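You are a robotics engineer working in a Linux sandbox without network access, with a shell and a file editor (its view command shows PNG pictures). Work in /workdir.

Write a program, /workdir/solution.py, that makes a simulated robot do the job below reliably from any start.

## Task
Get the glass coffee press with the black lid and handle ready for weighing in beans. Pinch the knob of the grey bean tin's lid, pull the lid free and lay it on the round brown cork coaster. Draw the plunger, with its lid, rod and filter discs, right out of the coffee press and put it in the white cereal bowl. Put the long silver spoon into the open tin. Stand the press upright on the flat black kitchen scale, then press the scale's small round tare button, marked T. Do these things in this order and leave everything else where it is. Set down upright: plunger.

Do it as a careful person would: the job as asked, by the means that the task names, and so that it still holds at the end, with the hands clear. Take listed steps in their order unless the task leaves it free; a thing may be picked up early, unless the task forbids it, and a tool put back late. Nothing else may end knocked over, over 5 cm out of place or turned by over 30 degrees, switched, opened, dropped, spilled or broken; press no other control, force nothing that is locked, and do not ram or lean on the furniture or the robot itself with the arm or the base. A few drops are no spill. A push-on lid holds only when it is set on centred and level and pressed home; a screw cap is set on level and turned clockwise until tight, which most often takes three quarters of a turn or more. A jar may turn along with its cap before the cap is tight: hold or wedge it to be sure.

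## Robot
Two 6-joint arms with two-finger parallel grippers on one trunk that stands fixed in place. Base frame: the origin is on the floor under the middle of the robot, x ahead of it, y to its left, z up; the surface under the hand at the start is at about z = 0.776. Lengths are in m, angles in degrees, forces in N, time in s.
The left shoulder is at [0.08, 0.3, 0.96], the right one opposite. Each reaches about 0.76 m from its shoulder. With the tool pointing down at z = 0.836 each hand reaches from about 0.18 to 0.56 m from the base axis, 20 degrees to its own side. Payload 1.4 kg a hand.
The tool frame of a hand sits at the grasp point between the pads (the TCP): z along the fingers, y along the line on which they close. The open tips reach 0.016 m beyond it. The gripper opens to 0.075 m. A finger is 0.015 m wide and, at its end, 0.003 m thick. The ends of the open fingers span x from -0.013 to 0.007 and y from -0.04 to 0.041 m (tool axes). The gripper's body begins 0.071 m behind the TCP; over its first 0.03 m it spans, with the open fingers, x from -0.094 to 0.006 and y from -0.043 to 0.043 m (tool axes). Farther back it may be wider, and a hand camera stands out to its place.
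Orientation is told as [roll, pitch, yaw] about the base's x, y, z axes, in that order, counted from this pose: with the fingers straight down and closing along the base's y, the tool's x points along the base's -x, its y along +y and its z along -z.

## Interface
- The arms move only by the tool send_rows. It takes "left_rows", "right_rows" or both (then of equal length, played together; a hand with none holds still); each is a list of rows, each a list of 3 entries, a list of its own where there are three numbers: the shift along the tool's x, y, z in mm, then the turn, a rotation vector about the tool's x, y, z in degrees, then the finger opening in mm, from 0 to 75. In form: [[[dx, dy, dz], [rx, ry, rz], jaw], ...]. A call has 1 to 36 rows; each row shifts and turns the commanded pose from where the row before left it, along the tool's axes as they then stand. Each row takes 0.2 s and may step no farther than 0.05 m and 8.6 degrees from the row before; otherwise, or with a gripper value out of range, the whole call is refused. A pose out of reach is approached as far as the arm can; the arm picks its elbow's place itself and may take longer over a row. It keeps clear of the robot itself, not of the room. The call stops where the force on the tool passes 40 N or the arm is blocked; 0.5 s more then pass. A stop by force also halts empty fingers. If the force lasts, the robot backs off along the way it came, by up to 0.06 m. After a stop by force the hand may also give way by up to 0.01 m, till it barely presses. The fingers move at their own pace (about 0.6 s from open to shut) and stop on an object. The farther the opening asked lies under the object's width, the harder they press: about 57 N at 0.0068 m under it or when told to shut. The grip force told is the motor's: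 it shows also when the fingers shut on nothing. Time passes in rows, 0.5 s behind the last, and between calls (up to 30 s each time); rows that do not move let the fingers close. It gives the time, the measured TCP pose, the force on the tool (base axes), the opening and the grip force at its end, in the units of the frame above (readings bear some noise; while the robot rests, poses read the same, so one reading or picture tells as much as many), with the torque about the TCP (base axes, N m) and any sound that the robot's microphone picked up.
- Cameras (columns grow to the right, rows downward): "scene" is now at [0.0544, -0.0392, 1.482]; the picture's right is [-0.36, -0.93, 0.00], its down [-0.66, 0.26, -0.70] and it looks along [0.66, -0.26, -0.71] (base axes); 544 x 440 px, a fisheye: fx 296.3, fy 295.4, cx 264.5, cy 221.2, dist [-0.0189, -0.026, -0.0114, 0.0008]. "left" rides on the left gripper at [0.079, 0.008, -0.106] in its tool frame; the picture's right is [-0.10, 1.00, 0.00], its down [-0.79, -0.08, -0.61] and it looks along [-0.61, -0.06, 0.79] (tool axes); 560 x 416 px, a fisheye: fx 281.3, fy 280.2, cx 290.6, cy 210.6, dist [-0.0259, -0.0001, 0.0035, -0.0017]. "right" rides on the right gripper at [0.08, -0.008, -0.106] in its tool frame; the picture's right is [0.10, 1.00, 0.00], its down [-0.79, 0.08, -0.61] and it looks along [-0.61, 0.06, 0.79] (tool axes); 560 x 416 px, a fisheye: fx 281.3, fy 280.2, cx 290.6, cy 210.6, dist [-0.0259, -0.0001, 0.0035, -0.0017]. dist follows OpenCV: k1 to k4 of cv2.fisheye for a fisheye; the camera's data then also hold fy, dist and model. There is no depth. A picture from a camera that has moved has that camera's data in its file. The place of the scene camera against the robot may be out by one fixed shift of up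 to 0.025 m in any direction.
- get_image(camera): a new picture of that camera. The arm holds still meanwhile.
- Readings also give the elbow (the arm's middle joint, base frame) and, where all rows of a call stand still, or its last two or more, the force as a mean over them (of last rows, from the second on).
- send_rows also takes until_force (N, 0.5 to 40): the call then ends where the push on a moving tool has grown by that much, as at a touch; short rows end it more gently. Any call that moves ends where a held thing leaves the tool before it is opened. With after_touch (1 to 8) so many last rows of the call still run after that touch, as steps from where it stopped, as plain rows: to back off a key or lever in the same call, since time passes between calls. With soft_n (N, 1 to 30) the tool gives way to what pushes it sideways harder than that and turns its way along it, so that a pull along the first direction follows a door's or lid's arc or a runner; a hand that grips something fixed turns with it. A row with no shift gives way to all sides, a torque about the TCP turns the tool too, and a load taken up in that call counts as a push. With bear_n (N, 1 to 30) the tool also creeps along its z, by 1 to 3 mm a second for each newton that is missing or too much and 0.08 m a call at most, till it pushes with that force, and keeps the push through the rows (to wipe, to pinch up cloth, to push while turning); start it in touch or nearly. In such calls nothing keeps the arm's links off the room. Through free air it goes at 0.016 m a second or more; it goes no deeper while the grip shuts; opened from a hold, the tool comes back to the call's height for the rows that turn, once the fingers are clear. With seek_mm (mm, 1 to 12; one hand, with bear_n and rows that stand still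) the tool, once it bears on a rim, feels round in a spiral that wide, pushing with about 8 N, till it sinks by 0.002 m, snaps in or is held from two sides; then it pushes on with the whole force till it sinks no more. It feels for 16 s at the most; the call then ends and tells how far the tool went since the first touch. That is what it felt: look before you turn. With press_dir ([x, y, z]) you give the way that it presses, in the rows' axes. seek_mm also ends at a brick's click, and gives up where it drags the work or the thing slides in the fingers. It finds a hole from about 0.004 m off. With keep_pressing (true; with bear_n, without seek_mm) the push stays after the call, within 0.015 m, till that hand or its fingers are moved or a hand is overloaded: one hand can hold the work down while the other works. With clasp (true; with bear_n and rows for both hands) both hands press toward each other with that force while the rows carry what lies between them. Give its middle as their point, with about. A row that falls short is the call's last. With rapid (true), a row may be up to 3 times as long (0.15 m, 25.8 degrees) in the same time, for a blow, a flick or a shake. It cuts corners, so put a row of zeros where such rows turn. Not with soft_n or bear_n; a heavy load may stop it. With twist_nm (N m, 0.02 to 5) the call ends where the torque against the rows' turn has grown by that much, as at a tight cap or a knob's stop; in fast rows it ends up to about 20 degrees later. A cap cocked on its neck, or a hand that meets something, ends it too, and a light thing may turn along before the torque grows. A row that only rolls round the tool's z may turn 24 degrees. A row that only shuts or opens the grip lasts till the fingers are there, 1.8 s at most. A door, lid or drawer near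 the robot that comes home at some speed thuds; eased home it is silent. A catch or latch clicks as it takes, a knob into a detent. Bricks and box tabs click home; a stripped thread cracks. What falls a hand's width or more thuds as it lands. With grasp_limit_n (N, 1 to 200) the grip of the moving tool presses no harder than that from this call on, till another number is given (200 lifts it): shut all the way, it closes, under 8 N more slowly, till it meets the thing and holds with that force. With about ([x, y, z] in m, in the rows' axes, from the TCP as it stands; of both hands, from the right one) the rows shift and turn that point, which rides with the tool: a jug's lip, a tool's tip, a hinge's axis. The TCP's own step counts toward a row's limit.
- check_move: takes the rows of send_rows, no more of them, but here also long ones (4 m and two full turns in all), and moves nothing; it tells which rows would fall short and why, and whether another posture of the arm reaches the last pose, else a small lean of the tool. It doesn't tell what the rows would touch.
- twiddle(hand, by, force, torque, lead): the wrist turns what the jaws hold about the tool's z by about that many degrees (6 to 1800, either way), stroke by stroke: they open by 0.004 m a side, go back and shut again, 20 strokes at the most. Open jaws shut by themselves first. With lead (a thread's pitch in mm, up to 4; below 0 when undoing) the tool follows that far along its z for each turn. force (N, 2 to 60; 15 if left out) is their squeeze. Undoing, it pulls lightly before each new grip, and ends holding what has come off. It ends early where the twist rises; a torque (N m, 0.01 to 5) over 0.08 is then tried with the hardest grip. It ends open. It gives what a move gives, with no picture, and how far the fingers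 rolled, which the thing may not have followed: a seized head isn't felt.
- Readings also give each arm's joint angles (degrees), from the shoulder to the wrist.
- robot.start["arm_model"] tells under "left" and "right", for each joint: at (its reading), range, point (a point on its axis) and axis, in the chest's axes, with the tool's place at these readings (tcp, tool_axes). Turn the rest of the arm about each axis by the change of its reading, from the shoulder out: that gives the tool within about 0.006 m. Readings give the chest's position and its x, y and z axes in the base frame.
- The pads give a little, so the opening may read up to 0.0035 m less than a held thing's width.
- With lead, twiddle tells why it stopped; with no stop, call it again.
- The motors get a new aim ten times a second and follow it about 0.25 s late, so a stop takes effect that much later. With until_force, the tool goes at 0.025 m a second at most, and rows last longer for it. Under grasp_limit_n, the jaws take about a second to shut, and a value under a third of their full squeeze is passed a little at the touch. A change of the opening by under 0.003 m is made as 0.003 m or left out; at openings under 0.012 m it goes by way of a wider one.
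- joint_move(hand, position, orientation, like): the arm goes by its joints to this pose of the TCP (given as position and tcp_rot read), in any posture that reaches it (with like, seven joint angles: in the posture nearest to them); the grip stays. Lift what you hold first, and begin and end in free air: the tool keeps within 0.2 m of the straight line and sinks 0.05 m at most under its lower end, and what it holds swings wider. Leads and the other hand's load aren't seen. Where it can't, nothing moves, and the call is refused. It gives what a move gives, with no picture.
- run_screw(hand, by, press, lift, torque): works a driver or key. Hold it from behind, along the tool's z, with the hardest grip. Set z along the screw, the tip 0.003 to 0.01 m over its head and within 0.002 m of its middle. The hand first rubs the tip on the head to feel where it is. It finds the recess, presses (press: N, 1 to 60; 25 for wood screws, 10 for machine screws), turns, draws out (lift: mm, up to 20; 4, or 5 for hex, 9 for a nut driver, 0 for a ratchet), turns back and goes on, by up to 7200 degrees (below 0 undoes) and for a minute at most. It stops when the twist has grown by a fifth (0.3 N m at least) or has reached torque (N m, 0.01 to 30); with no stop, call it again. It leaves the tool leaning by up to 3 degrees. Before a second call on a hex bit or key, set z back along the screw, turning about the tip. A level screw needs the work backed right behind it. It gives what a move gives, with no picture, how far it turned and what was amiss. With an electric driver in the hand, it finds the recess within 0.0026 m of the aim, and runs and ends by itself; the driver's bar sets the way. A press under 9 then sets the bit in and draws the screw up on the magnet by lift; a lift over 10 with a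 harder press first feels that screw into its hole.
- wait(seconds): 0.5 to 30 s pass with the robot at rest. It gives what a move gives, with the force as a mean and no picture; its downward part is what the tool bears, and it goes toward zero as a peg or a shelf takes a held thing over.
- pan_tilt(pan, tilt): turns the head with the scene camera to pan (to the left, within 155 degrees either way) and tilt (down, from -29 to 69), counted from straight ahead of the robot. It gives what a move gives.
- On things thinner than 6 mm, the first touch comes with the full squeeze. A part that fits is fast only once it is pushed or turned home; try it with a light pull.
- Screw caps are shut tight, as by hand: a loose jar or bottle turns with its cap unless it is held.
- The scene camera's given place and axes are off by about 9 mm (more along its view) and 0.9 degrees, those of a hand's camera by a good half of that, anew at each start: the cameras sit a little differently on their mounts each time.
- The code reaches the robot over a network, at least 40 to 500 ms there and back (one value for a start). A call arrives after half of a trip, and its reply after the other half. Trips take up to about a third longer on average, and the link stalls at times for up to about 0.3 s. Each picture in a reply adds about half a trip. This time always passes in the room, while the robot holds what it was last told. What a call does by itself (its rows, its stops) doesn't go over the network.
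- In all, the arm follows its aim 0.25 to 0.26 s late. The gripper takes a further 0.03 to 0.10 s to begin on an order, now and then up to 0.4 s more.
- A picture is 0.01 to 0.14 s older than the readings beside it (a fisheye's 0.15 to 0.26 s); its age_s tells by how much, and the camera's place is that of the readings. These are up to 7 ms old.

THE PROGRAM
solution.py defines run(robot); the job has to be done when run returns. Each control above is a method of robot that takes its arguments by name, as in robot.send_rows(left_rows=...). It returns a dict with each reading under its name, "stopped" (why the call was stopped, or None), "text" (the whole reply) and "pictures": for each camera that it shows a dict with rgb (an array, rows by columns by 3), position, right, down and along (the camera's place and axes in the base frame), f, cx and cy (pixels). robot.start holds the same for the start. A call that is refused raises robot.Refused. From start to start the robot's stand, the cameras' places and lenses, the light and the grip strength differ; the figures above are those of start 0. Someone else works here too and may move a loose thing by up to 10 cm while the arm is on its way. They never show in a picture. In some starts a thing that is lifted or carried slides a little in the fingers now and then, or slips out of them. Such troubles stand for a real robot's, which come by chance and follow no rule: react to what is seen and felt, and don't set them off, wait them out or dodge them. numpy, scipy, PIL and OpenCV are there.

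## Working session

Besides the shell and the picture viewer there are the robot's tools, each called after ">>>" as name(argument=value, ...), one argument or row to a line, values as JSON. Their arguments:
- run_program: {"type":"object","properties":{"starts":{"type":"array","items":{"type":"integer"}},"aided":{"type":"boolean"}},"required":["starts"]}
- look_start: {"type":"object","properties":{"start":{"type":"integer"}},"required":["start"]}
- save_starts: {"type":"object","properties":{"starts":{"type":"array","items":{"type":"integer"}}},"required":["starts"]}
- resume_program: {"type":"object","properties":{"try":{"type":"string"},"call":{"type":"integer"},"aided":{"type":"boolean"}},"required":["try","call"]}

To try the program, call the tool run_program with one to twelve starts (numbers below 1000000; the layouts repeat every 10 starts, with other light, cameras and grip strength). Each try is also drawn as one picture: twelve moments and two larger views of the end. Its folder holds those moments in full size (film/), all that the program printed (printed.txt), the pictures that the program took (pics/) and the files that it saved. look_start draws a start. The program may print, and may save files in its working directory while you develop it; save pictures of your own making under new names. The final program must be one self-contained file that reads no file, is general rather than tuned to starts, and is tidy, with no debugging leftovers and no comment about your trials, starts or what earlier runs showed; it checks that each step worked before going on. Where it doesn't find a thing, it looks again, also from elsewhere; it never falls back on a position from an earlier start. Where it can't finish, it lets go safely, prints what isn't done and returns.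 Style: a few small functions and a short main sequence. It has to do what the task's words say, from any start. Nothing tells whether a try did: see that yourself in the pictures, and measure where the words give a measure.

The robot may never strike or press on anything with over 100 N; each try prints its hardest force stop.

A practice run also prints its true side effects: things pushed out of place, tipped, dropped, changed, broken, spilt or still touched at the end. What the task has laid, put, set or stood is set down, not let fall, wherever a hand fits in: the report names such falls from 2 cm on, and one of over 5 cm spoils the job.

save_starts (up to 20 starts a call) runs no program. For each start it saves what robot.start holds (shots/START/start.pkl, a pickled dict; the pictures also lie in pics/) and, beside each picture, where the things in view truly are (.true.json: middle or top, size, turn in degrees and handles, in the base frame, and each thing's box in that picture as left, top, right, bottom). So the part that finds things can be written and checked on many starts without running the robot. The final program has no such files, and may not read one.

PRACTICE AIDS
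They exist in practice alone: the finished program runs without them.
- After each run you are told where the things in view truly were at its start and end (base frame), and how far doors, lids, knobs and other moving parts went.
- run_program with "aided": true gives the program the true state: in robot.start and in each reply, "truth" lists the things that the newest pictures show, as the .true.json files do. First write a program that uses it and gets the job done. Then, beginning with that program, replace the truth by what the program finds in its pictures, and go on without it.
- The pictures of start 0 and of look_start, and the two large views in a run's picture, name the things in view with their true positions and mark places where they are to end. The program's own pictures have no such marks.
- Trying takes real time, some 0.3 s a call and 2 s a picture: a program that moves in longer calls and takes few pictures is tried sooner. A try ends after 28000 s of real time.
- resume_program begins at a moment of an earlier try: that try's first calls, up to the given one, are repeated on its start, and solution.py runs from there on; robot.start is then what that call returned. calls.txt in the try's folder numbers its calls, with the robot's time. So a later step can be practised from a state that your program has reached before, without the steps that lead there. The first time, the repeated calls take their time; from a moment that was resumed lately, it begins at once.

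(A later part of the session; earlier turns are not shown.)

```bash
cd /workdir && cat src/p1_geometry.py src/p4_plan.py; cat dev/debug.py
```

```text
"""Gets a coffee press ready for weighing in beans.

Things are found by fitting their outlines to the pictures. The same fits calibrate the arms and the
cameras, so all poses below are true poses (4 x 4, base frame, metres) unless called readings.
"""
import copy
import itertools
import operator
from contextlib import suppress
from dataclasses import dataclass, replace

import cv2
import numpy as np
from scipy.spatial.transform import Rotation

SIDE = {"left": 1, "right": -1}
UP = np.array([0.0, 0.0, 1.0])
first = operator.itemgetter(0)


class Trouble(Exception):
    """A step did not go as planned."""


# ---------------------------------------------------------------- poses and arm geometry

UPPER_ARM, FOREARM, WRIST, ELBOW_CRANK = 0.264, 0.2522, 0.074, np.radians(13.76)
HAND = np.array([0.044, 0.0, 0.1664])
JOINT_MIN = np.radians([-148, -88, 24, -88, 2, -118])
JOINT_MAX = np.radians([173, 118, 175, 88, 178, 118])


def shift(x=0.0, y=0.0, z=0.0):
    pose = np.eye(4)
    pose[:3, 3] = x, y, z
    return pose


def spin(axis, angle):
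    """Turn about the x (0), y (1) or z (2) axis, in radians."""
    pose, i, j = np.eye(4), (axis + 1) % 3, (axis + 2) % 3
    pose[i, i] = pose[j, j] = np.cos(angle)
    pose[j, i] = np.sin(angle)
    pose[i, j] = -pose[j, i]
    return pose


def from_twist(twist):
    pose = shift(*twist[:3])
    pose[:3, :3] = cv2.Rodrigues(np.array(twist[3:], float))[0]
    return pose


def to_twist(pose):
    return np.r_[pose[:3, 3], Rotation.from_matrix(pose[:3, :3]).as_rotvec()]


def inverse(pose):
    return np.linalg.inv(pose)


def apply(pose, points):
    return np.asarray(points) @ pose[:3, :3].T + pose[:3, 3]


def unit(vectors):
    return vectors / (np.linalg.norm(vectors, axis=-1, keepdims=True) + 1e-12)


def gap(a, b):
    """Distance (m) and angle (degrees) between two poses."""
    cosine = (np.sum(a[:3, :3] * b[:3, :3]) - 1) / 2
    return np.linalg.norm(a[:3, 3] - b[:3, 3]), np.degrees(np.arccos(np.clip(cosine, -1, 1)))


def tilt_of(pose):
    return np.degrees(np.arccos(np.clip(pose[2, 2], -1, 1)))


def pointing(heading, tilt, roll=0.0):
    """Tool orientation: fingers raised by tilt from straight down toward heading, then rolled (degrees)."""
    return spin(2, np.radians(heading)) @ spin(1, np.radians(180 - tilt)) @ spin(2, np.radians(roll))


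def line(a, b, step=0.02, turn=6.0):
    """Poses along the straight way from a (left out) to b."""
    distance, angle = gap(a, b)
    count, twist = int(max(distance / step, angle / turn)) + 1, to_twist(inverse(a) @ b)
    return [a @ from_twist(twist * (i + 1) / count) for i in range(count)]


def shoulder(hand):
    return np.array([0.06, 0.3 * SIDE[hand], 0.96])


def bearing(hand, point):
    x, y = point[:2] - shoulder(hand)[:2]
    return np.degrees(np.arctan2(y, x))


def links(hand, q):
    """Frames of the shoulder, the elbow, the two wrist joints and the tool."""
    side = SIDE[hand]
    upper = shift(*shoulder(hand)) @ spin(2, -side * q[0]) @ shift(0.02) @ spin(1, q[1])
    fore = upper @ shift(z=UPPER_ARM) @ spin(1, q[2] - ELBOW_CRANK)
    pitch = fore @ shift(z=FOREARM) @ spin(1, q[3] + ELBOW_CRANK)
    yaw = pitch @ shift(z=WRIST) @ spin(0, -side * (q[4] - np.pi / 2))
    return upper, fore, pitch, yaw, yaw @ spin(2, -side * q[5]) @ shift(*HAND)


def solve_joints(hand, pose):
    """Joint angles for a tool pose; the elbow comes out straight where it is out of reach."""
    side = SIDE[hand]
    wrist = apply(pose, -HAND) - shoulder(hand)
    heading = np.arctan2(wrist[1], wrist[0])
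    axes = spin(2, -heading) @ pose
    yaw, pitch = np.arcsin(np.clip(axes[1, 2], -1, 1)), np.arctan2(axes[0, 2], axes[2, 2]) % (2 * np.pi)
    rest = spin(0, yaw) @ spin(1, -pitch) @ axes
    out, up = np.hypot(*wrist[:2]) - 0.02 - WRIST * np.sin(pitch), wrist[2] - WRIST * np.cos(pitch)
    span = np.hypot(out, up)
    bend = np.arccos(np.clip((span ** 2 - UPPER_ARM ** 2 - FOREARM ** 2) / (2 * UPPER_ARM * FOREARM), -1, 1))
    lean = np.arctan2(out, up) - np.arctan2(FOREARM * np.sin(bend), UPPER_ARM + FOREARM * np.cos(bend))
    return np.array([-side * heading, lean, bend + ELBOW_CRANK, pitch - lean - bend - ELBOW_CRANK,
                     np.pi / 2 + side * yaw, -side * np.arctan2(rest[1, 0], rest[0, 0])])


# ---------------------------------------------------------------- shapes: lists of (convex points, tone)

DARK, LIGHT, BROWN, GREY, UNSEEN = range(5)


def lathe(profile, x=0.0, y=0.0, widen=1.0):
    """Points of a round solid from (radius, height) pairs, all given in mm."""
    angle = np.linspace(0, 2 * np.pi, 48, endpoint=False)
    rings = [np.c_[x + r * np.cos(angle), y + widen * r * np.sin(angle), np.full(48, z)] for r, z in profile]
    return np.vstack(rings) / 1000


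def slab(width, depth, corner, heights, x=0.0, y=0.0):
    """Points of a box with rounded corners, given in mm."""
    ring = [(corner, z) for z in heights]
    return np.vstack([lathe(ring, x + i * (width / 2 - corner), y + j * (depth / 2 - corner))
                      for i in (-1, 1) for j in (-1, 1)])


def tube(path, radius, width):
    """Convex pieces of an oval bar along a path of (x, z) pairs, given in mm."""
    angle = np.linspace(-1.4, 1.4, 7)
    balls = [lathe(zip(radius * np.cos(angle), z + radius * np.sin(angle)), x, 0, width / radius)[::3] for x, z in path]
    return [np.vstack(pair) for pair in zip(balls, balls[1:])]


def gripper(opening):
    """The fingers' tips and roots and the gripper's body, in the tool's frame."""
    tip = [(5.5, 0, 17.7), (5.5, 3.5, 17.7), (-10.3, 0, 10), (6, 0, -10.2), (6, 8.1, -10.2),
           (-48.7, 2.8, -30), (0, 0, -30)]
    root = [(6, 8.1, -10.2), (0, 0, -10.2), (6, 24, -48), (6, 24, -78), (6, 0, -78), (-48.7, 2.8, -30),
            (-94, 2.8, -52), (-94, 0, -78), (-94, 20, -78)]
    fingers = [(np.array(part) / 1000 + [0, opening / 2, 0]) * [1, side, 1] for side in (-1, 1) for part in (tip, root)]
    return [(part, DARK) for part in fingers + [slab(100, 96, 1, [-60, -150], x=-44)]]


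# The lid and the plunger have their origin in the knob, all other things in the middle of their foot.
SHAPES = {
    "coaster": [(lathe([(50, 0), (50, 6)]), BROWN)],
    "tin": [(lathe([(45.5, 0), (45.5, 90)]), GREY)],
    "lid": [(lathe([(6, -5), (10.6, -2), (10.6, 2.6), (8, 4.5)]), BROWN), (lathe([(5, -13), (5, -5)]), BROWN),
            (lathe([(48, -38.5), (48, -23.5), (42, -17.5), (5, -13)]), GREY)],
    "plunger": [(lathe([(5, -11), (14.3, -5.7), (15.3, 6), (10, 9.5)]), DARK),
                (lathe([(48.6, -42.3), (48.6, -31), (42, -27), (3, -25)]), DARK),
                (lathe([(43.5, -58), (43.5, -42)]), DARK),
                (lathe([(2, -180), (2, -120), (2, -58)]), UNSEEN), (lathe([(43, -193), (43, -180)]), UNSEEN)],
    "press": [(lathe([(46, 0), (49, 4), (49, 48.2)]), DARK), (lathe([(48.8, 127.2), (48.8, 148.7)]), DARK),
              *((part, DARK) for part in tube([(50, 141.4), (81, 141.4), (92, 136.4), (97, 125.4),
                                               (97, 58.7), (92, 47.7), (81, 42.7), (50, 42.7)], 6.8, 10.1)),
              (lathe([(47, 48), (47, 90), (47, 173)]), UNSEEN)],
    "bowl": [(lathe([(28.5, 0), (46.2, 12), (61.3, 28), (71.2, 48), (74.9, 66), (73.9, 68)]), LIGHT)],
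    "scale": [(slab(62.6, 25.7, 0.1, [18], y=-85), LIGHT), (slab(170, 220, 20.5, [2.4, 18]), DARK)],
    "spoon": [(lathe([(12, 0), (30, 12)], x=64, widen=0.65), GREY), (slab(128, 12, 5, [0, 16], x=-30), GREY)],
}
FOOT = {"lid": 0.039, "plunger": 0.193}
BUTTON = np.array([0.055, -0.086, 0.020])
FINGERTIP = np.array([0.003, 0.0, 0.0165])


def spoon_handle(along):
    """Points on the middle line of the spoon's handle, which rises toward the bowl."""
    return np.c_[along, 0 * along, np.interp(along, [-0.075, 0.018], [0.0015, 0.0165])]


# ---------------------------------------------------------------- planning

STANDOFF = 0.045
DETOURS = [(0, 0.045), (0.04, 0), (0.06, 0.02), (0.08, 0), (0.12, 0.02), (0.14, 0), (0.22, 0)]  # up and back
DECK = [[0.06, y, 0.1, 0, 0.88] for y in np.linspace(-0.33, 0.33, 13)]
ARM_BASES = [[*shoulder(hand)[:2], 0.065, 0, 1.0] for hand in SIDE]


def cylinder(points):
    """The upright cylinder (x, y, radius, bottom, top) around some points."""
    low, high = points.min(0), points.max(0)
    middle = (low + high)[:2] / 2
    return [*middle, np.linalg.norm(points[:, :2] - middle, axis=1).max(), low[2], high[2]]


class Space:
    """Where one arm can go with what it holds, past the robot, the counter and all things but the spared ones."""

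    def __init__(self, world, hand, opening, spared=()):
        self.world, self.hand = world, hand
        self.offsets, self.drift = world.mean[world.slots[hand + " joints"]], world.drift(hand, world.mean)
        cylinders = [[0, 0, 9, 0, world.counter], *DECK, *ARM_BASES]
        carried = [(a + b) / 2 for points, _ in gripper(opening / 1000)[:4]
                   for a, b in itertools.combinations_with_replacement(points, 2)]
        for name in set(world.things) - set(spared):
            if world.holder[name] == hand:
                carried += [apply(world.seat(name), points[::4]) for points, _ in SHAPES[name]]
            else:
                cylinders += [cylinder(apply(world.pose(name), points)) for points, _ in SHAPES[name]]
        self.cylinders, self.points = np.array(cylinders), np.vstack(carried)

    def clearances(self, q):
        """How far the arm and its load are from each obstacle."""
        points = np.pad(apply(links(self.hand, q + self.offsets)[-1], self.points), ((0, 0), (0, 1)))
        balls = np.vstack([arm_balls(self.hand, q + self.offsets)[3:] + [0, 0, 0, 0.006], points])
        centres = balls[:, None, :3] + self.drift
        beside = np.linalg.norm(centres[..., :2] - self.cylinders[:, :2], axis=2) - self.cylinders[:, 2]
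        beyond = np.maximum(self.cylinders[:, 3] - centres[..., 2], centres[..., 2] - self.cylinders[:, 4])
        distances = np.where(np.minimum(beside, beyond) > 0, np.hypot(beside, beyond), np.maximum(beside, beyond))
        return (distances - balls[:, 3:]).min(0)

    def cost(self, poses, give=0.0):
        """How awkward the worst of these tool poses is; infinite if one can't be taken, but for some give (m)."""
        worst = 0.0
        for pose in poses:
            q = solve_joints(self.hand, shift(*-self.drift) @ pose) - self.offsets
            room = np.minimum(q - JOINT_MIN, JOINT_MAX - q).min()
            if room < -8 * give or (clearance := self.clearances(q).min()) < -give:
                return np.inf
            twisted = 0.6 * np.cos(q[4]) ** 2 + 0.1 * q[5] ** 2
            worst = max(worst, 3 * np.exp(-room / 0.15) + np.exp(-clearance / 0.01) + twisted)
        return worst

    def route(self, start, goal):
        """A short joint path that gives all obstacles a wide berth, by way of raised postures if need be."""
        def detours(q):
            pose = links(self.hand, q)[-1]
            raised = [shift(z=up) @ backed(pose, back) for up, back in DETOURS]
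            leaning = [q - np.radians([0, angle, 0, 0, 0, 0]) for angle in (8, 16, 30)]
            return [q, *np.clip([solve_joints(self.hand, pose) for pose in raised] + leaning, JOINT_MIN, JOINT_MAX)]

        at_ends, least, best = np.minimum(self.clearances(start), self.clearances(goal)), np.inf, None
        berth = 0.01 if self.world.riders(self.hand) else 0.03  # a load is carried low
        paths = [[start, a, b, goal] for a in detours(start) for b in detours(goal)]
        for length, path in sorted(zip(np.linalg.norm(np.diff(paths, axis=1), axis=2).sum(1), paths), key=first):
            if length < least - 0.1:
                legs = [np.linspace(a, b, int(abs(b - a).max() / 0.05) + 2) for a, b in zip(path, path[1:])]
                room = np.min([self.clearances(q) for q in np.vstack(legs)], 0)
                tight = max(min(0.008, at_ends.min() - 0.002) - room.min(), 0)
                cost = length + 6 * (np.exp(-room / berth) - np.exp(-at_ends / berth)).max() + 1000 * tight
                if cost < least and tight < 0.008:
                    least, best = cost, path[1:]
        if best is None:
            raise Trouble(f"there is no free way for the {self.hand} arm")
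        return best


@dataclass
class Chore:
    """Moving one thing to its place."""
    thing: str
    place: str
    grips: list      # (cost, the tool's pose on the thing)
    seats: list      # (cost, the thing's pose on its place)
    opening: int     # mm, before and after the grip
    widths: tuple    # least and most opening (m) of a good grip
    rise: float      # lift that frees the thing
    hover: float     # height from which it is lowered
    weight: float    # N
    leeway: float    # how far from a seat it may end
    slant: float = 0.0  # how much it advances along its x as it is lowered

    def lifted(self, pose, height):
        """The thing's pose at some height on its way down to this one."""
        return shift(*-height * self.slant * pose[:2, 0], height) @ pose


def backed(pose, distance=STANDOFF):
    return pose @ shift(z=-distance)


def best_seat(space, chore, grip, give=0.0):
    """The easiest way to set the thing down with this grip: (cost, seat)."""
    place, options = space.world.pose(chore.place), []
    for cost, seat in chore.seats:
        tool, hovering = place @ seat @ grip, chore.lifted(place @ seat, chore.hover) @ grip
        options.append((cost + space.cost([tool, hovering, backed(tool)], give), seat))
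    return min(options, key=first)


def best_grip(world, chore, missed):
    """The (cost, hand, grip) that suits both picking up and setting down, unlike the grips that have missed."""
    options, best, thing = [], (np.inf, None, None), world.pose(chore.thing)
    for hand in SIDE:
        here = Space(world, hand, 1000 * chore.widths[0], [chore.thing, world.holder[chore.thing]])
        there = Space(world, hand, 1000 * chore.widths[0], [chore.thing])
        for cost, grip in chore.grips:
            cost += sum(0.5 for other, old in missed if other == hand and gap(old, grip)[1] < 15)
            cost += here.cost([thing @ grip, backed(thing @ grip), shift(z=chore.rise) @ thing @ grip])
            options.append((cost, there, grip))
    for cost, there, grip in sorted(options, key=first):
        if cost < best[0] - 0.3:
            best = min(best, (cost + best_seat(there, chore, grip)[0], there.hand, grip), key=first)
    return best


def best_stroke(world, name, strokes):
    """The easiest (cost, hand, stroke) for shut fingers; a stroke is a row of tool poses on a thing."""
    thing, spaces = world.pose(name), [Space(world, hand, 0, [name]) for hand in SIDE]
    return min(((cost + space.cost([*thing @ stroke, *backed(thing @ stroke)]), space.hand, stroke)
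                for space in spaces for cost, stroke in strokes), key=first)


def plan(world, chore, missed):
    """A hand, a grip and the turn on the spot that the thing needs before it can go to its place."""
    name, holder = chore.thing, world.holder[chore.thing]
    for turn in np.radians([0, 45, -45, 90, -90]):
        seat = world.seat(name) @ spin(2, turn)
        cost, hand, grip = best_grip(world.supposing(name, holder, seat, SEATED), chore, missed)
        if cost < np.inf and turn:
            cost, hand, grip = best_grip(world, replace(chore, place=holder, seats=[(0, seat)]), missed)
        if cost < np.inf:
            return hand, grip, turn
    raise Trouble(f"no arm reaches both the {name} and the {chore.place}")

# ================= development layer (not part of the final program)
import sys, pickle, time, traceback
np.set_printoptions(suppress=True,linewidth=200)
_REPLAY=False; _LOG=[]; _TRUTH={}; _SC={}; _NP=[0]; _R=[None]
_TN=dict(tin='bean tin',coaster='coaster',bowl='cereal bowl',scale='kitchen scale',spoon='spoon',lid='lid',plunger='plunger',press='coffee press')
_TP=dict(tin=[0,0,.045],coaster=[0,0,.003],bowl=[0,0,.034],scale=[0,0,.009],spoon=[0,0,.008],lid=[0,0,-.017],plunger=[0,0,-.092],press=[.027,0,.0865])
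def _err(w,n):
    t=_TRUTH.get(_TN[n])
    if not t or not w.known(n): return ''
    P=w.pose(n); e=np.round((apply(P,_TP[n])-t['centre'])*1000).astype(int)
    y=' y%d'%((np.degrees(np.arctan2(P[1,0],P[0,0]))-t['yaw']+180)%360-180) if n in TURNS else ''
    tl=' t%.0f/%d'%(tilt_of(P),t.get('tilt',0)) if tilt_of(P)>1.5 or t.get('tilt',0)>1 else ''
    return '(%d,%d,%d%s%s)'%(*e,y,tl)
class _Spy:
    def __init__(s,robot):
        s.r=robot; s.Refused=robot.Refused; s.start=robot.start; s.note('start',{},s.start)
    def note(s,c,a,r):
        for x in r.get('truth') or []: _TRUTH[x['name']]=x
        _LOG.append((c,a,r,dict(_TRUTH)))
        if c=='get_image': _NP[0]+=1
        ex={k:v for k,v in r.items() if k=='heard' or 'reach' in k or (k=='stopped' and v)}
        if ex: print('    !!',len(_LOG)-1,ex)
    def __getattr__(s,c):
        def f(**a):
            r=getattr(s.r,c)(**a); s.note(c,a,r); return r
        return f
def _wrap(owner,name,after,before=None):
    old=owner[name] if isinstance(owner,dict) else getattr(owner,name)
    def f(*a,**k):
        if before: before(*a,**k)
        r=old(*a,**k); after(r,*a,**k); return r
    if isinstance(owner,dict): owner[name]=f
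    else: setattr(owner,name,f)
def _fmt(w): return ' '.join(f'{k}:{a/max(b,1):.2f}/{b}'+(f'w{c:.2f}' if c<.45 else '')+(_err(w,k) if k in _TN else '') for k,(a,b,c) in _SC.items())
def _show(tag):
    def f(r,s,h,pose=None,*a,**k):
        w=s.world; R=s.readings; P=w.pose(h)
        e='err %s %.1f'%(np.round((P-pose)[:3,3]*1000).astype(int),gap(P,pose)[1]) if np.shape(pose)==(4,4) else pose
        print('    .',tag,len(_LOG)-1,h[0],R['time_s'],e,'lag',np.round(np.degrees(w.joints[h]-s.aim[h]),1),'Fz',R[h+'_force'][2],'w',R[h+'_width'],'q',np.round(np.degrees(w.joints[h])).astype(int))
    return f
_wrap(World,'fit',lambda r,*a:_SC.update(r[2]))
_wrap(Rig,'look',lambda r,s,c,*a:print('  look',_NP[0]-1,c,_fmt(s.world),'MISSING' if False in r[1].values() else ''),lambda *a:_SC.clear())
for _n in ('move','settle','reach','bear','set_jaw'): _wrap(Rig,_n,_show(_n))
_wrap(Search,'everywhere',lambda r,s,*a:print('    search',[(round(float(x),2),np.round(p[:2,3],2).tolist()) for x,p in sorted(r,key=lambda x:-x[0])[:3]]))
_wrap(Search,'polish',lambda r,*a:_R.__setitem__(0,r))
_G=globals()
_wrap(_G,'locate',lambda r,w,v,n,*a:print('  locate',n,r,w.holder.get(n),_fmt(w),_err(w,n) if n=='spoon' else ''),lambda *a:_SC.clear())
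_wrap(_G,'note_spoon',lambda r,w,s,p:print('  spoon',r,'%.2f'%s,_err(w,'spoon')))
_wrap(_G,"is_done",lambda r,w,v,c:print("DONE" if r else "  not yet",c.thing))
_wrap(_G,'plan',lambda r,w,c,f:print('GRIP',c.thing,r[0],'z',np.round(r[1][:3,2],2),'turn %.1f'%r[2],'cpu %.0f'%time.process_time()))
_wrap(_G,'let_go',lambda r,s,*a:print('  released',*[n+_err(s.world,n) for n in s.world.things]))
_run=run
def run(robot):
    out=sys.stdout
    if not _REPLAY: sys.stdout=open('out.txt','w',buffering=1)
    try: _run(_Spy(robot))
    except Exception: print(traceback.format_exc())
    finally:
        print('END cpu %.0f'%time.process_time()); sys.stdout=out
        if not _REPLAY: pickle.dump(_LOG,open('log.pkl','wb'))
import copy
_WORLDS=[]
_wrap(Rig,'look',lambda r,s,c,*a:_LOG[-1][1].__setitem__('world',copy.deepcopy(s.world.__dict__)))
_wrap(_G,'bed_in',_show('bed_in'))

def _ti(s,*a): print('TROUBLE',*a); Exception.__init__(s,*a)
Trouble.__init__=_ti
_wrap(_G,'shows_zero',lambda r,*a:print('DONE tare' if r else 'TROUBLE not zero'))
def _route(r,s,a,b):
    path=[a,*r]; room=np.min([s.clearances(q) for x,y in zip(path,path[1:]) for q in np.linspace(x,y,12)],0); ends=np.minimum(s.clearances(a),s.clearances(b))
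    k=np.argmax(np.exp(-room/.03)-np.exp(-ends/.03)); z=[links(s.hand,q)[-1][2,3] for q in path]
    if ends[k]-room[k]>.005 and room[k]<.07 or z[1]!=z[0] or z[2]!=z[3]: print('      route room %.0f/%.0f obst %d up %.2f %.2f cpu %.1f'%(room[k]*1000,ends[k]*1000,k,z[1]-z[0],z[2]-z[3],time.process_time()-_T0[0]))
_T0=[0]
_wrap(Space,'route',_route,lambda *a:_T0.__setitem__(0,time.process_time()))
_wrap(Rig,'steer',lambda r,s,h,m:print('    . steer',np.round(m[:3,3]*1000),s.readings[h+'_position'],s.readings[h+'_force']))
_wrap(_G,'best_stroke',lambda r,w,n,s:print('  stroke',n,round(r[0],2),r[1],np.round(r[2][0][:3,2],2),np.round(apply(r[2][0],FINGERTIP),3)))
_wrap(_G,'best_grip',lambda r,w,c,m:print('  grip cost',c.thing,round(r[0],2),r[1]))
_wrap(_G,'draw_near',lambda r,*a:print('GRIP sweep swept') if r else 0)
```

```bash
cd /workdir && sed -n 96,140p runs/064_start405/out.txt; sed -n 45,62p runs/064_start503/out.txt
```

```text
  not yet spoon
  stroke spoon 1.53 left [ 0.    0.42 -0.91] [-0.045  0.014  0.004]
  grip cost spoon 3.87 left
  grip cost spoon 3.87 left
GRIP spoon left z [-0.    0.57 -0.82] turn 0.0 cpu 35
    . reach 91 l 191.7 err [ 0 -1 -1] 0.3 lag [ 0.  -0.4 -0.4  0.3 -0.2 -0.4] Fz 2.0 w 0.0322 q [  5   2 131   8  94  92]
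  look 23 left left:0.81/117 lid:0.81/106(-2,6,0) coaster:0.81/26(0,5,-1) 
  spoon True 0.70 (-3,2,-2 y0)
    . reach 93 l 194.1 err [0 1 0] 0.1 lag [ 0.  -0.5  0.4  0.6  0.1  0.2] Fz 0.9 w 0.0322 q [  4  21 128  -7  93  91]
  look 24 left left:0.82/117 lid:0.74/45(-2,6,0) 
  spoon True 0.69 (-3,2,-2 y0)
    . move 95 l 197.4 err [0 1 5] 0.4 lag [-0.1 -1.6  0.6  1.2 -0.4  0.1] Fz 7.0 w 0.0325 q [  4  31 123 -12  92  90]
    . bear 96 l 198.8 -2.5 lag [-0.  -2.3 -0.1 -0.8 -0.7  0.5] Fz 8.2 w 0.0322 q [  4  31 123 -12  92  90]
    . steer [ 6. -0.  0.] [0.5257, 0.2323, 0.805] [-8.6, 0.7, 10.4]
    . steer [ 6. -0.  0.] [0.5265, 0.2318, 0.8043] [-11.3, 2.3, 12.8]
    . steer [ 5. -0.  0.] [0.5273, 0.232, 0.8038] [-13.5, 2.5, 15.3]
    . steer [ 0.  0. -9.] [0.5271, 0.2321, 0.8027] [-17.9, 4.1, 20.9]
    !! 101 {'stopped': 'stopped in row 1 (left hand): the force on the tool passed its limit at 40 N (the readings are from after the stop); the commanded pose is now the measured one'}
TROUBLE stopped in row 1 (left hand): the force on the tool passed its limit at 40 N (the readings are from after the stop); the commanded pose is now the measured one
    . set_jaw 103 l 208.6 12.5 lag [ 0.2 -0.1 -0.2 -2.3  0.3  0.4] Fz -1.5 w 0.0129 q [  3  32 119  -8  90  90]
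    . set_jaw 104 l 210.1 16 lag [ 0.2 -0.1 -0.2 -2.3  0.3  0.4] Fz -1.1 w 0.0161 q [  3  32 119  -8  90  90]
    . set_jaw 105 l 211.9 32 lag [ 0.2 -0.1 -0.2 -2.3  0.3  0.4] Fz -1.6 w 0.0318 q [  3  32 119  -8  90  90]
    . move 106 l 214.8 err [ 9 -1  9] 3.2 lag [ 0.2  0.2 -0.1 -3.7  0.3  0.4] Fz -1.0 w 0.0318 q [  3  21 124  -6  90  90]
  released lid(-2,6,0) plunger(-1,0,-3) press(-1,0,-1 y0) scale(1,3,-1 y0) tin(0,2,-1) coaster(0,5,-1) bowl(-1,-1,-1)
TROUBLE the fingers missed the spoon
  look 25 scene lid:0.60/135(-2,6,0) plunger:0.81/94(0,0,-3) press:0.81/176(-1,0,-1 y0) scale:0.81/103(1,3,-1 y0) tin:0.64/95(0,2,-1) bowl:0.73/53(-1,-1,-1) 
  look 26 left left:0.74/120 lid:0.65/134(-2,6,0) scale:0.85/39(1,2,-1 y0) tin:0.58/86(0,2,-1) 
    search [(0.73, [0.55, 0.23]), (0.48, [0.55, 0.2]), (0.46, [0.56, 0.22])]
  look 27 left left:0.67/119 lid:0.74/134(-2,6,0) press:0.89/53(-1,0,-2 y0) scale:0.70/83(1,3,-1 y0) tin:0.63/95(0,2,-1) 
    search [(0.61, [0.55, 0.22]), (0.52, [0.55, 0.25]), (0.47, [0.55, 0.19])]
  look 28 left left:0.71/120 lid:0.64/133(-2,6,0) press:0.80/86(-1,0,-2 y0) scale:0.71/120(1,2,-1 y0) tin:0.68/95(0,2,-1) 
    search [(0.5, [0.54, 0.22]), (0.44, [0.54, 0.2]), (0.36, [0.52, 0.14])]
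  look 29 left left:0.62/120 lid:0.71/106(-2,5,0) press:0.68/119(-1,0,-2 y0) scale:0.84/112(1,2,-1 y0) tin:0.78/85(0,2,-1) bowl:0.83/24(-1,-1,-1) 
    search [(0.49, [0.38, -0.31]), (0.4, [0.38, -0.35]), (0.36, [0.42, 0.15])]
  spoon True 0.73 (3,9,-2 y3 t0/14)
  not yet spoon
  stroke spoon 1.47 left [ 0.    0.42 -0.91] [-0.075  0.014  0.004]
  grip cost spoon 4.06 left
  grip cost spoon 4.06 left
GRIP spoon left z [ 0.34  0.54 -0.77] turn 0.0 cpu 48
    . reach 123 l 258.1 err [ 0  0 -2] 0.1 lag [-0.2 -0.4 -0.4  0.4  0.5 -0.4] Fz 2.7 w 0.0318 q [-16  23 112  18  59  63]
  look 30 left left:0.74/117 lid:0.80/49(-2,5,0) 
  spoon True 0.71 (-4,10,-2 y2 t0/14)
    . reach 125 l 260.4 err [-2 -1 -1] 0.4 lag [-0.1 -1.   1.6 -0.7 -0.2  0.1] Fz 1.6 w 0.0318 q [-10  35 111   4  61  69]
  look 31 left left:0.80/117 coaster:0.00/11w0.15(0,5,-1) 
  released lid(-2,-4,0) plunger(-2,-6,-1) press(-2,-5,0 y0) scale(0,-5,-1 y0) tin(0,-5,-1) coaster(-1,-2,-1) bowl(-3,-7,-1)
  look 6 left left:0.84/111 lid:0.80/134(-1,-4,0) plunger:0.82/63(-2,-6,-1) press:0.74/163(-2,-5,0 y0) tin:0.72/52(0,-5,-1) coaster:0.75/27(-1,-2,-1) bowl:0.36/34w0.39(-3,-7,-1) 
  look 7 scene lid:0.66/135(-1,-4,0) plunger:0.99/28(-2,-6,-1) press:0.84/147(-2,-5,0 y0) scale:0.82/93(0,-5,-1 y0) tin:0.72/95(0,-5,-1) bowl:0.92/78(-2,-7,-1) 
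DONE lid
  look 8 scene lid:0.67/135(-1,-4,0) plunger:0.99/28(-2,-6,-1) press:0.84/147(-2,-5,0 y0) scale:0.82/93(0,-5,-1 y0) tin:0.73/95(0,-5,-1) bowl:0.92/78(-2,-7,-1) 
  not yet plunger
  grip cost plunger 0.05 right
GRIP plunger right z [-0.41  0.71 -0.57] turn 0.0 cpu 18
    . reach 43 r 79.1 err [-1  0  2] 0.3 lag [-0.2  0.2 -0.6  0.8 -0.4 -0.2] Fz 1.4 w 0.06 q [ 27 -27 120  32  92   2]
  look 9 right right:0.92/107 lid:0.75/126(0,0,1) plunger:0.86/97(0,-3,-1) press:0.82/48(1,-3,0 y0) scale:0.46/19(2,-1,-1 y0) tin:0.72/95(1,-1,-1) coaster:0.11/52w0.14(0,1,-1) 
    . reach 45 r 82.9 err [-3  0 -7] 1.0 lag [-0.2 -0.4  0.3  0.6  0.2 -0.3] Fz -1.9 w 0.06 q [ 28 -11 121  14  92   3]
  look 10 right right:0.91/107 lid:0.79/110(-1,1,1) plunger:0.83/87(0,-3,-1) press:0.79/88(1,-3,0 y0) tin:0.65/95(1,-1,-1) coaster:0.00/11w0.15(0,2,-1) 
    . move 47 r 86.0 err [-1  0 -2] 0.5 lag [ 0.2 -0.4  0.5  0.7  0.2  0.1] Fz -1.6 w 0.06 q [ 27  -3 119   6  91   3]
    . settle 47 r 86.0 err [-1  0 -2] 0.5 lag [ 0.2 -0.4  0.5  0.7  0.2  0.1] Fz -1.6 w 0.06 q [ 27  -3 119   6  91   3]
    . set_jaw 48 r 89.5 0 lag [ 0.2 -0.2  0.1 -0.1  0.4  0.1] Fz 0.1 w 0.0302 q [ 27  -3 119   5  91   2]
    . set_jaw 49 r 90.9 0 lag [ 0.1 -0.2  0.1 -0.1  0.4  0.1] Fz -0.3 w 0.0295 q [ 27  -3 119   5  91   2]
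    . bear 50 r 92.0 1.3 lag [0.1 0.2 0.4 1.3 0.4 0.1] Fz -2.3 w 0.0295 q [ 27  -3 119   5  91   3]
    !! 51 {'stopped': 'stopped in row 8 (right hand): the held thing left the tool; the commanded pose is now the measured one'}
```

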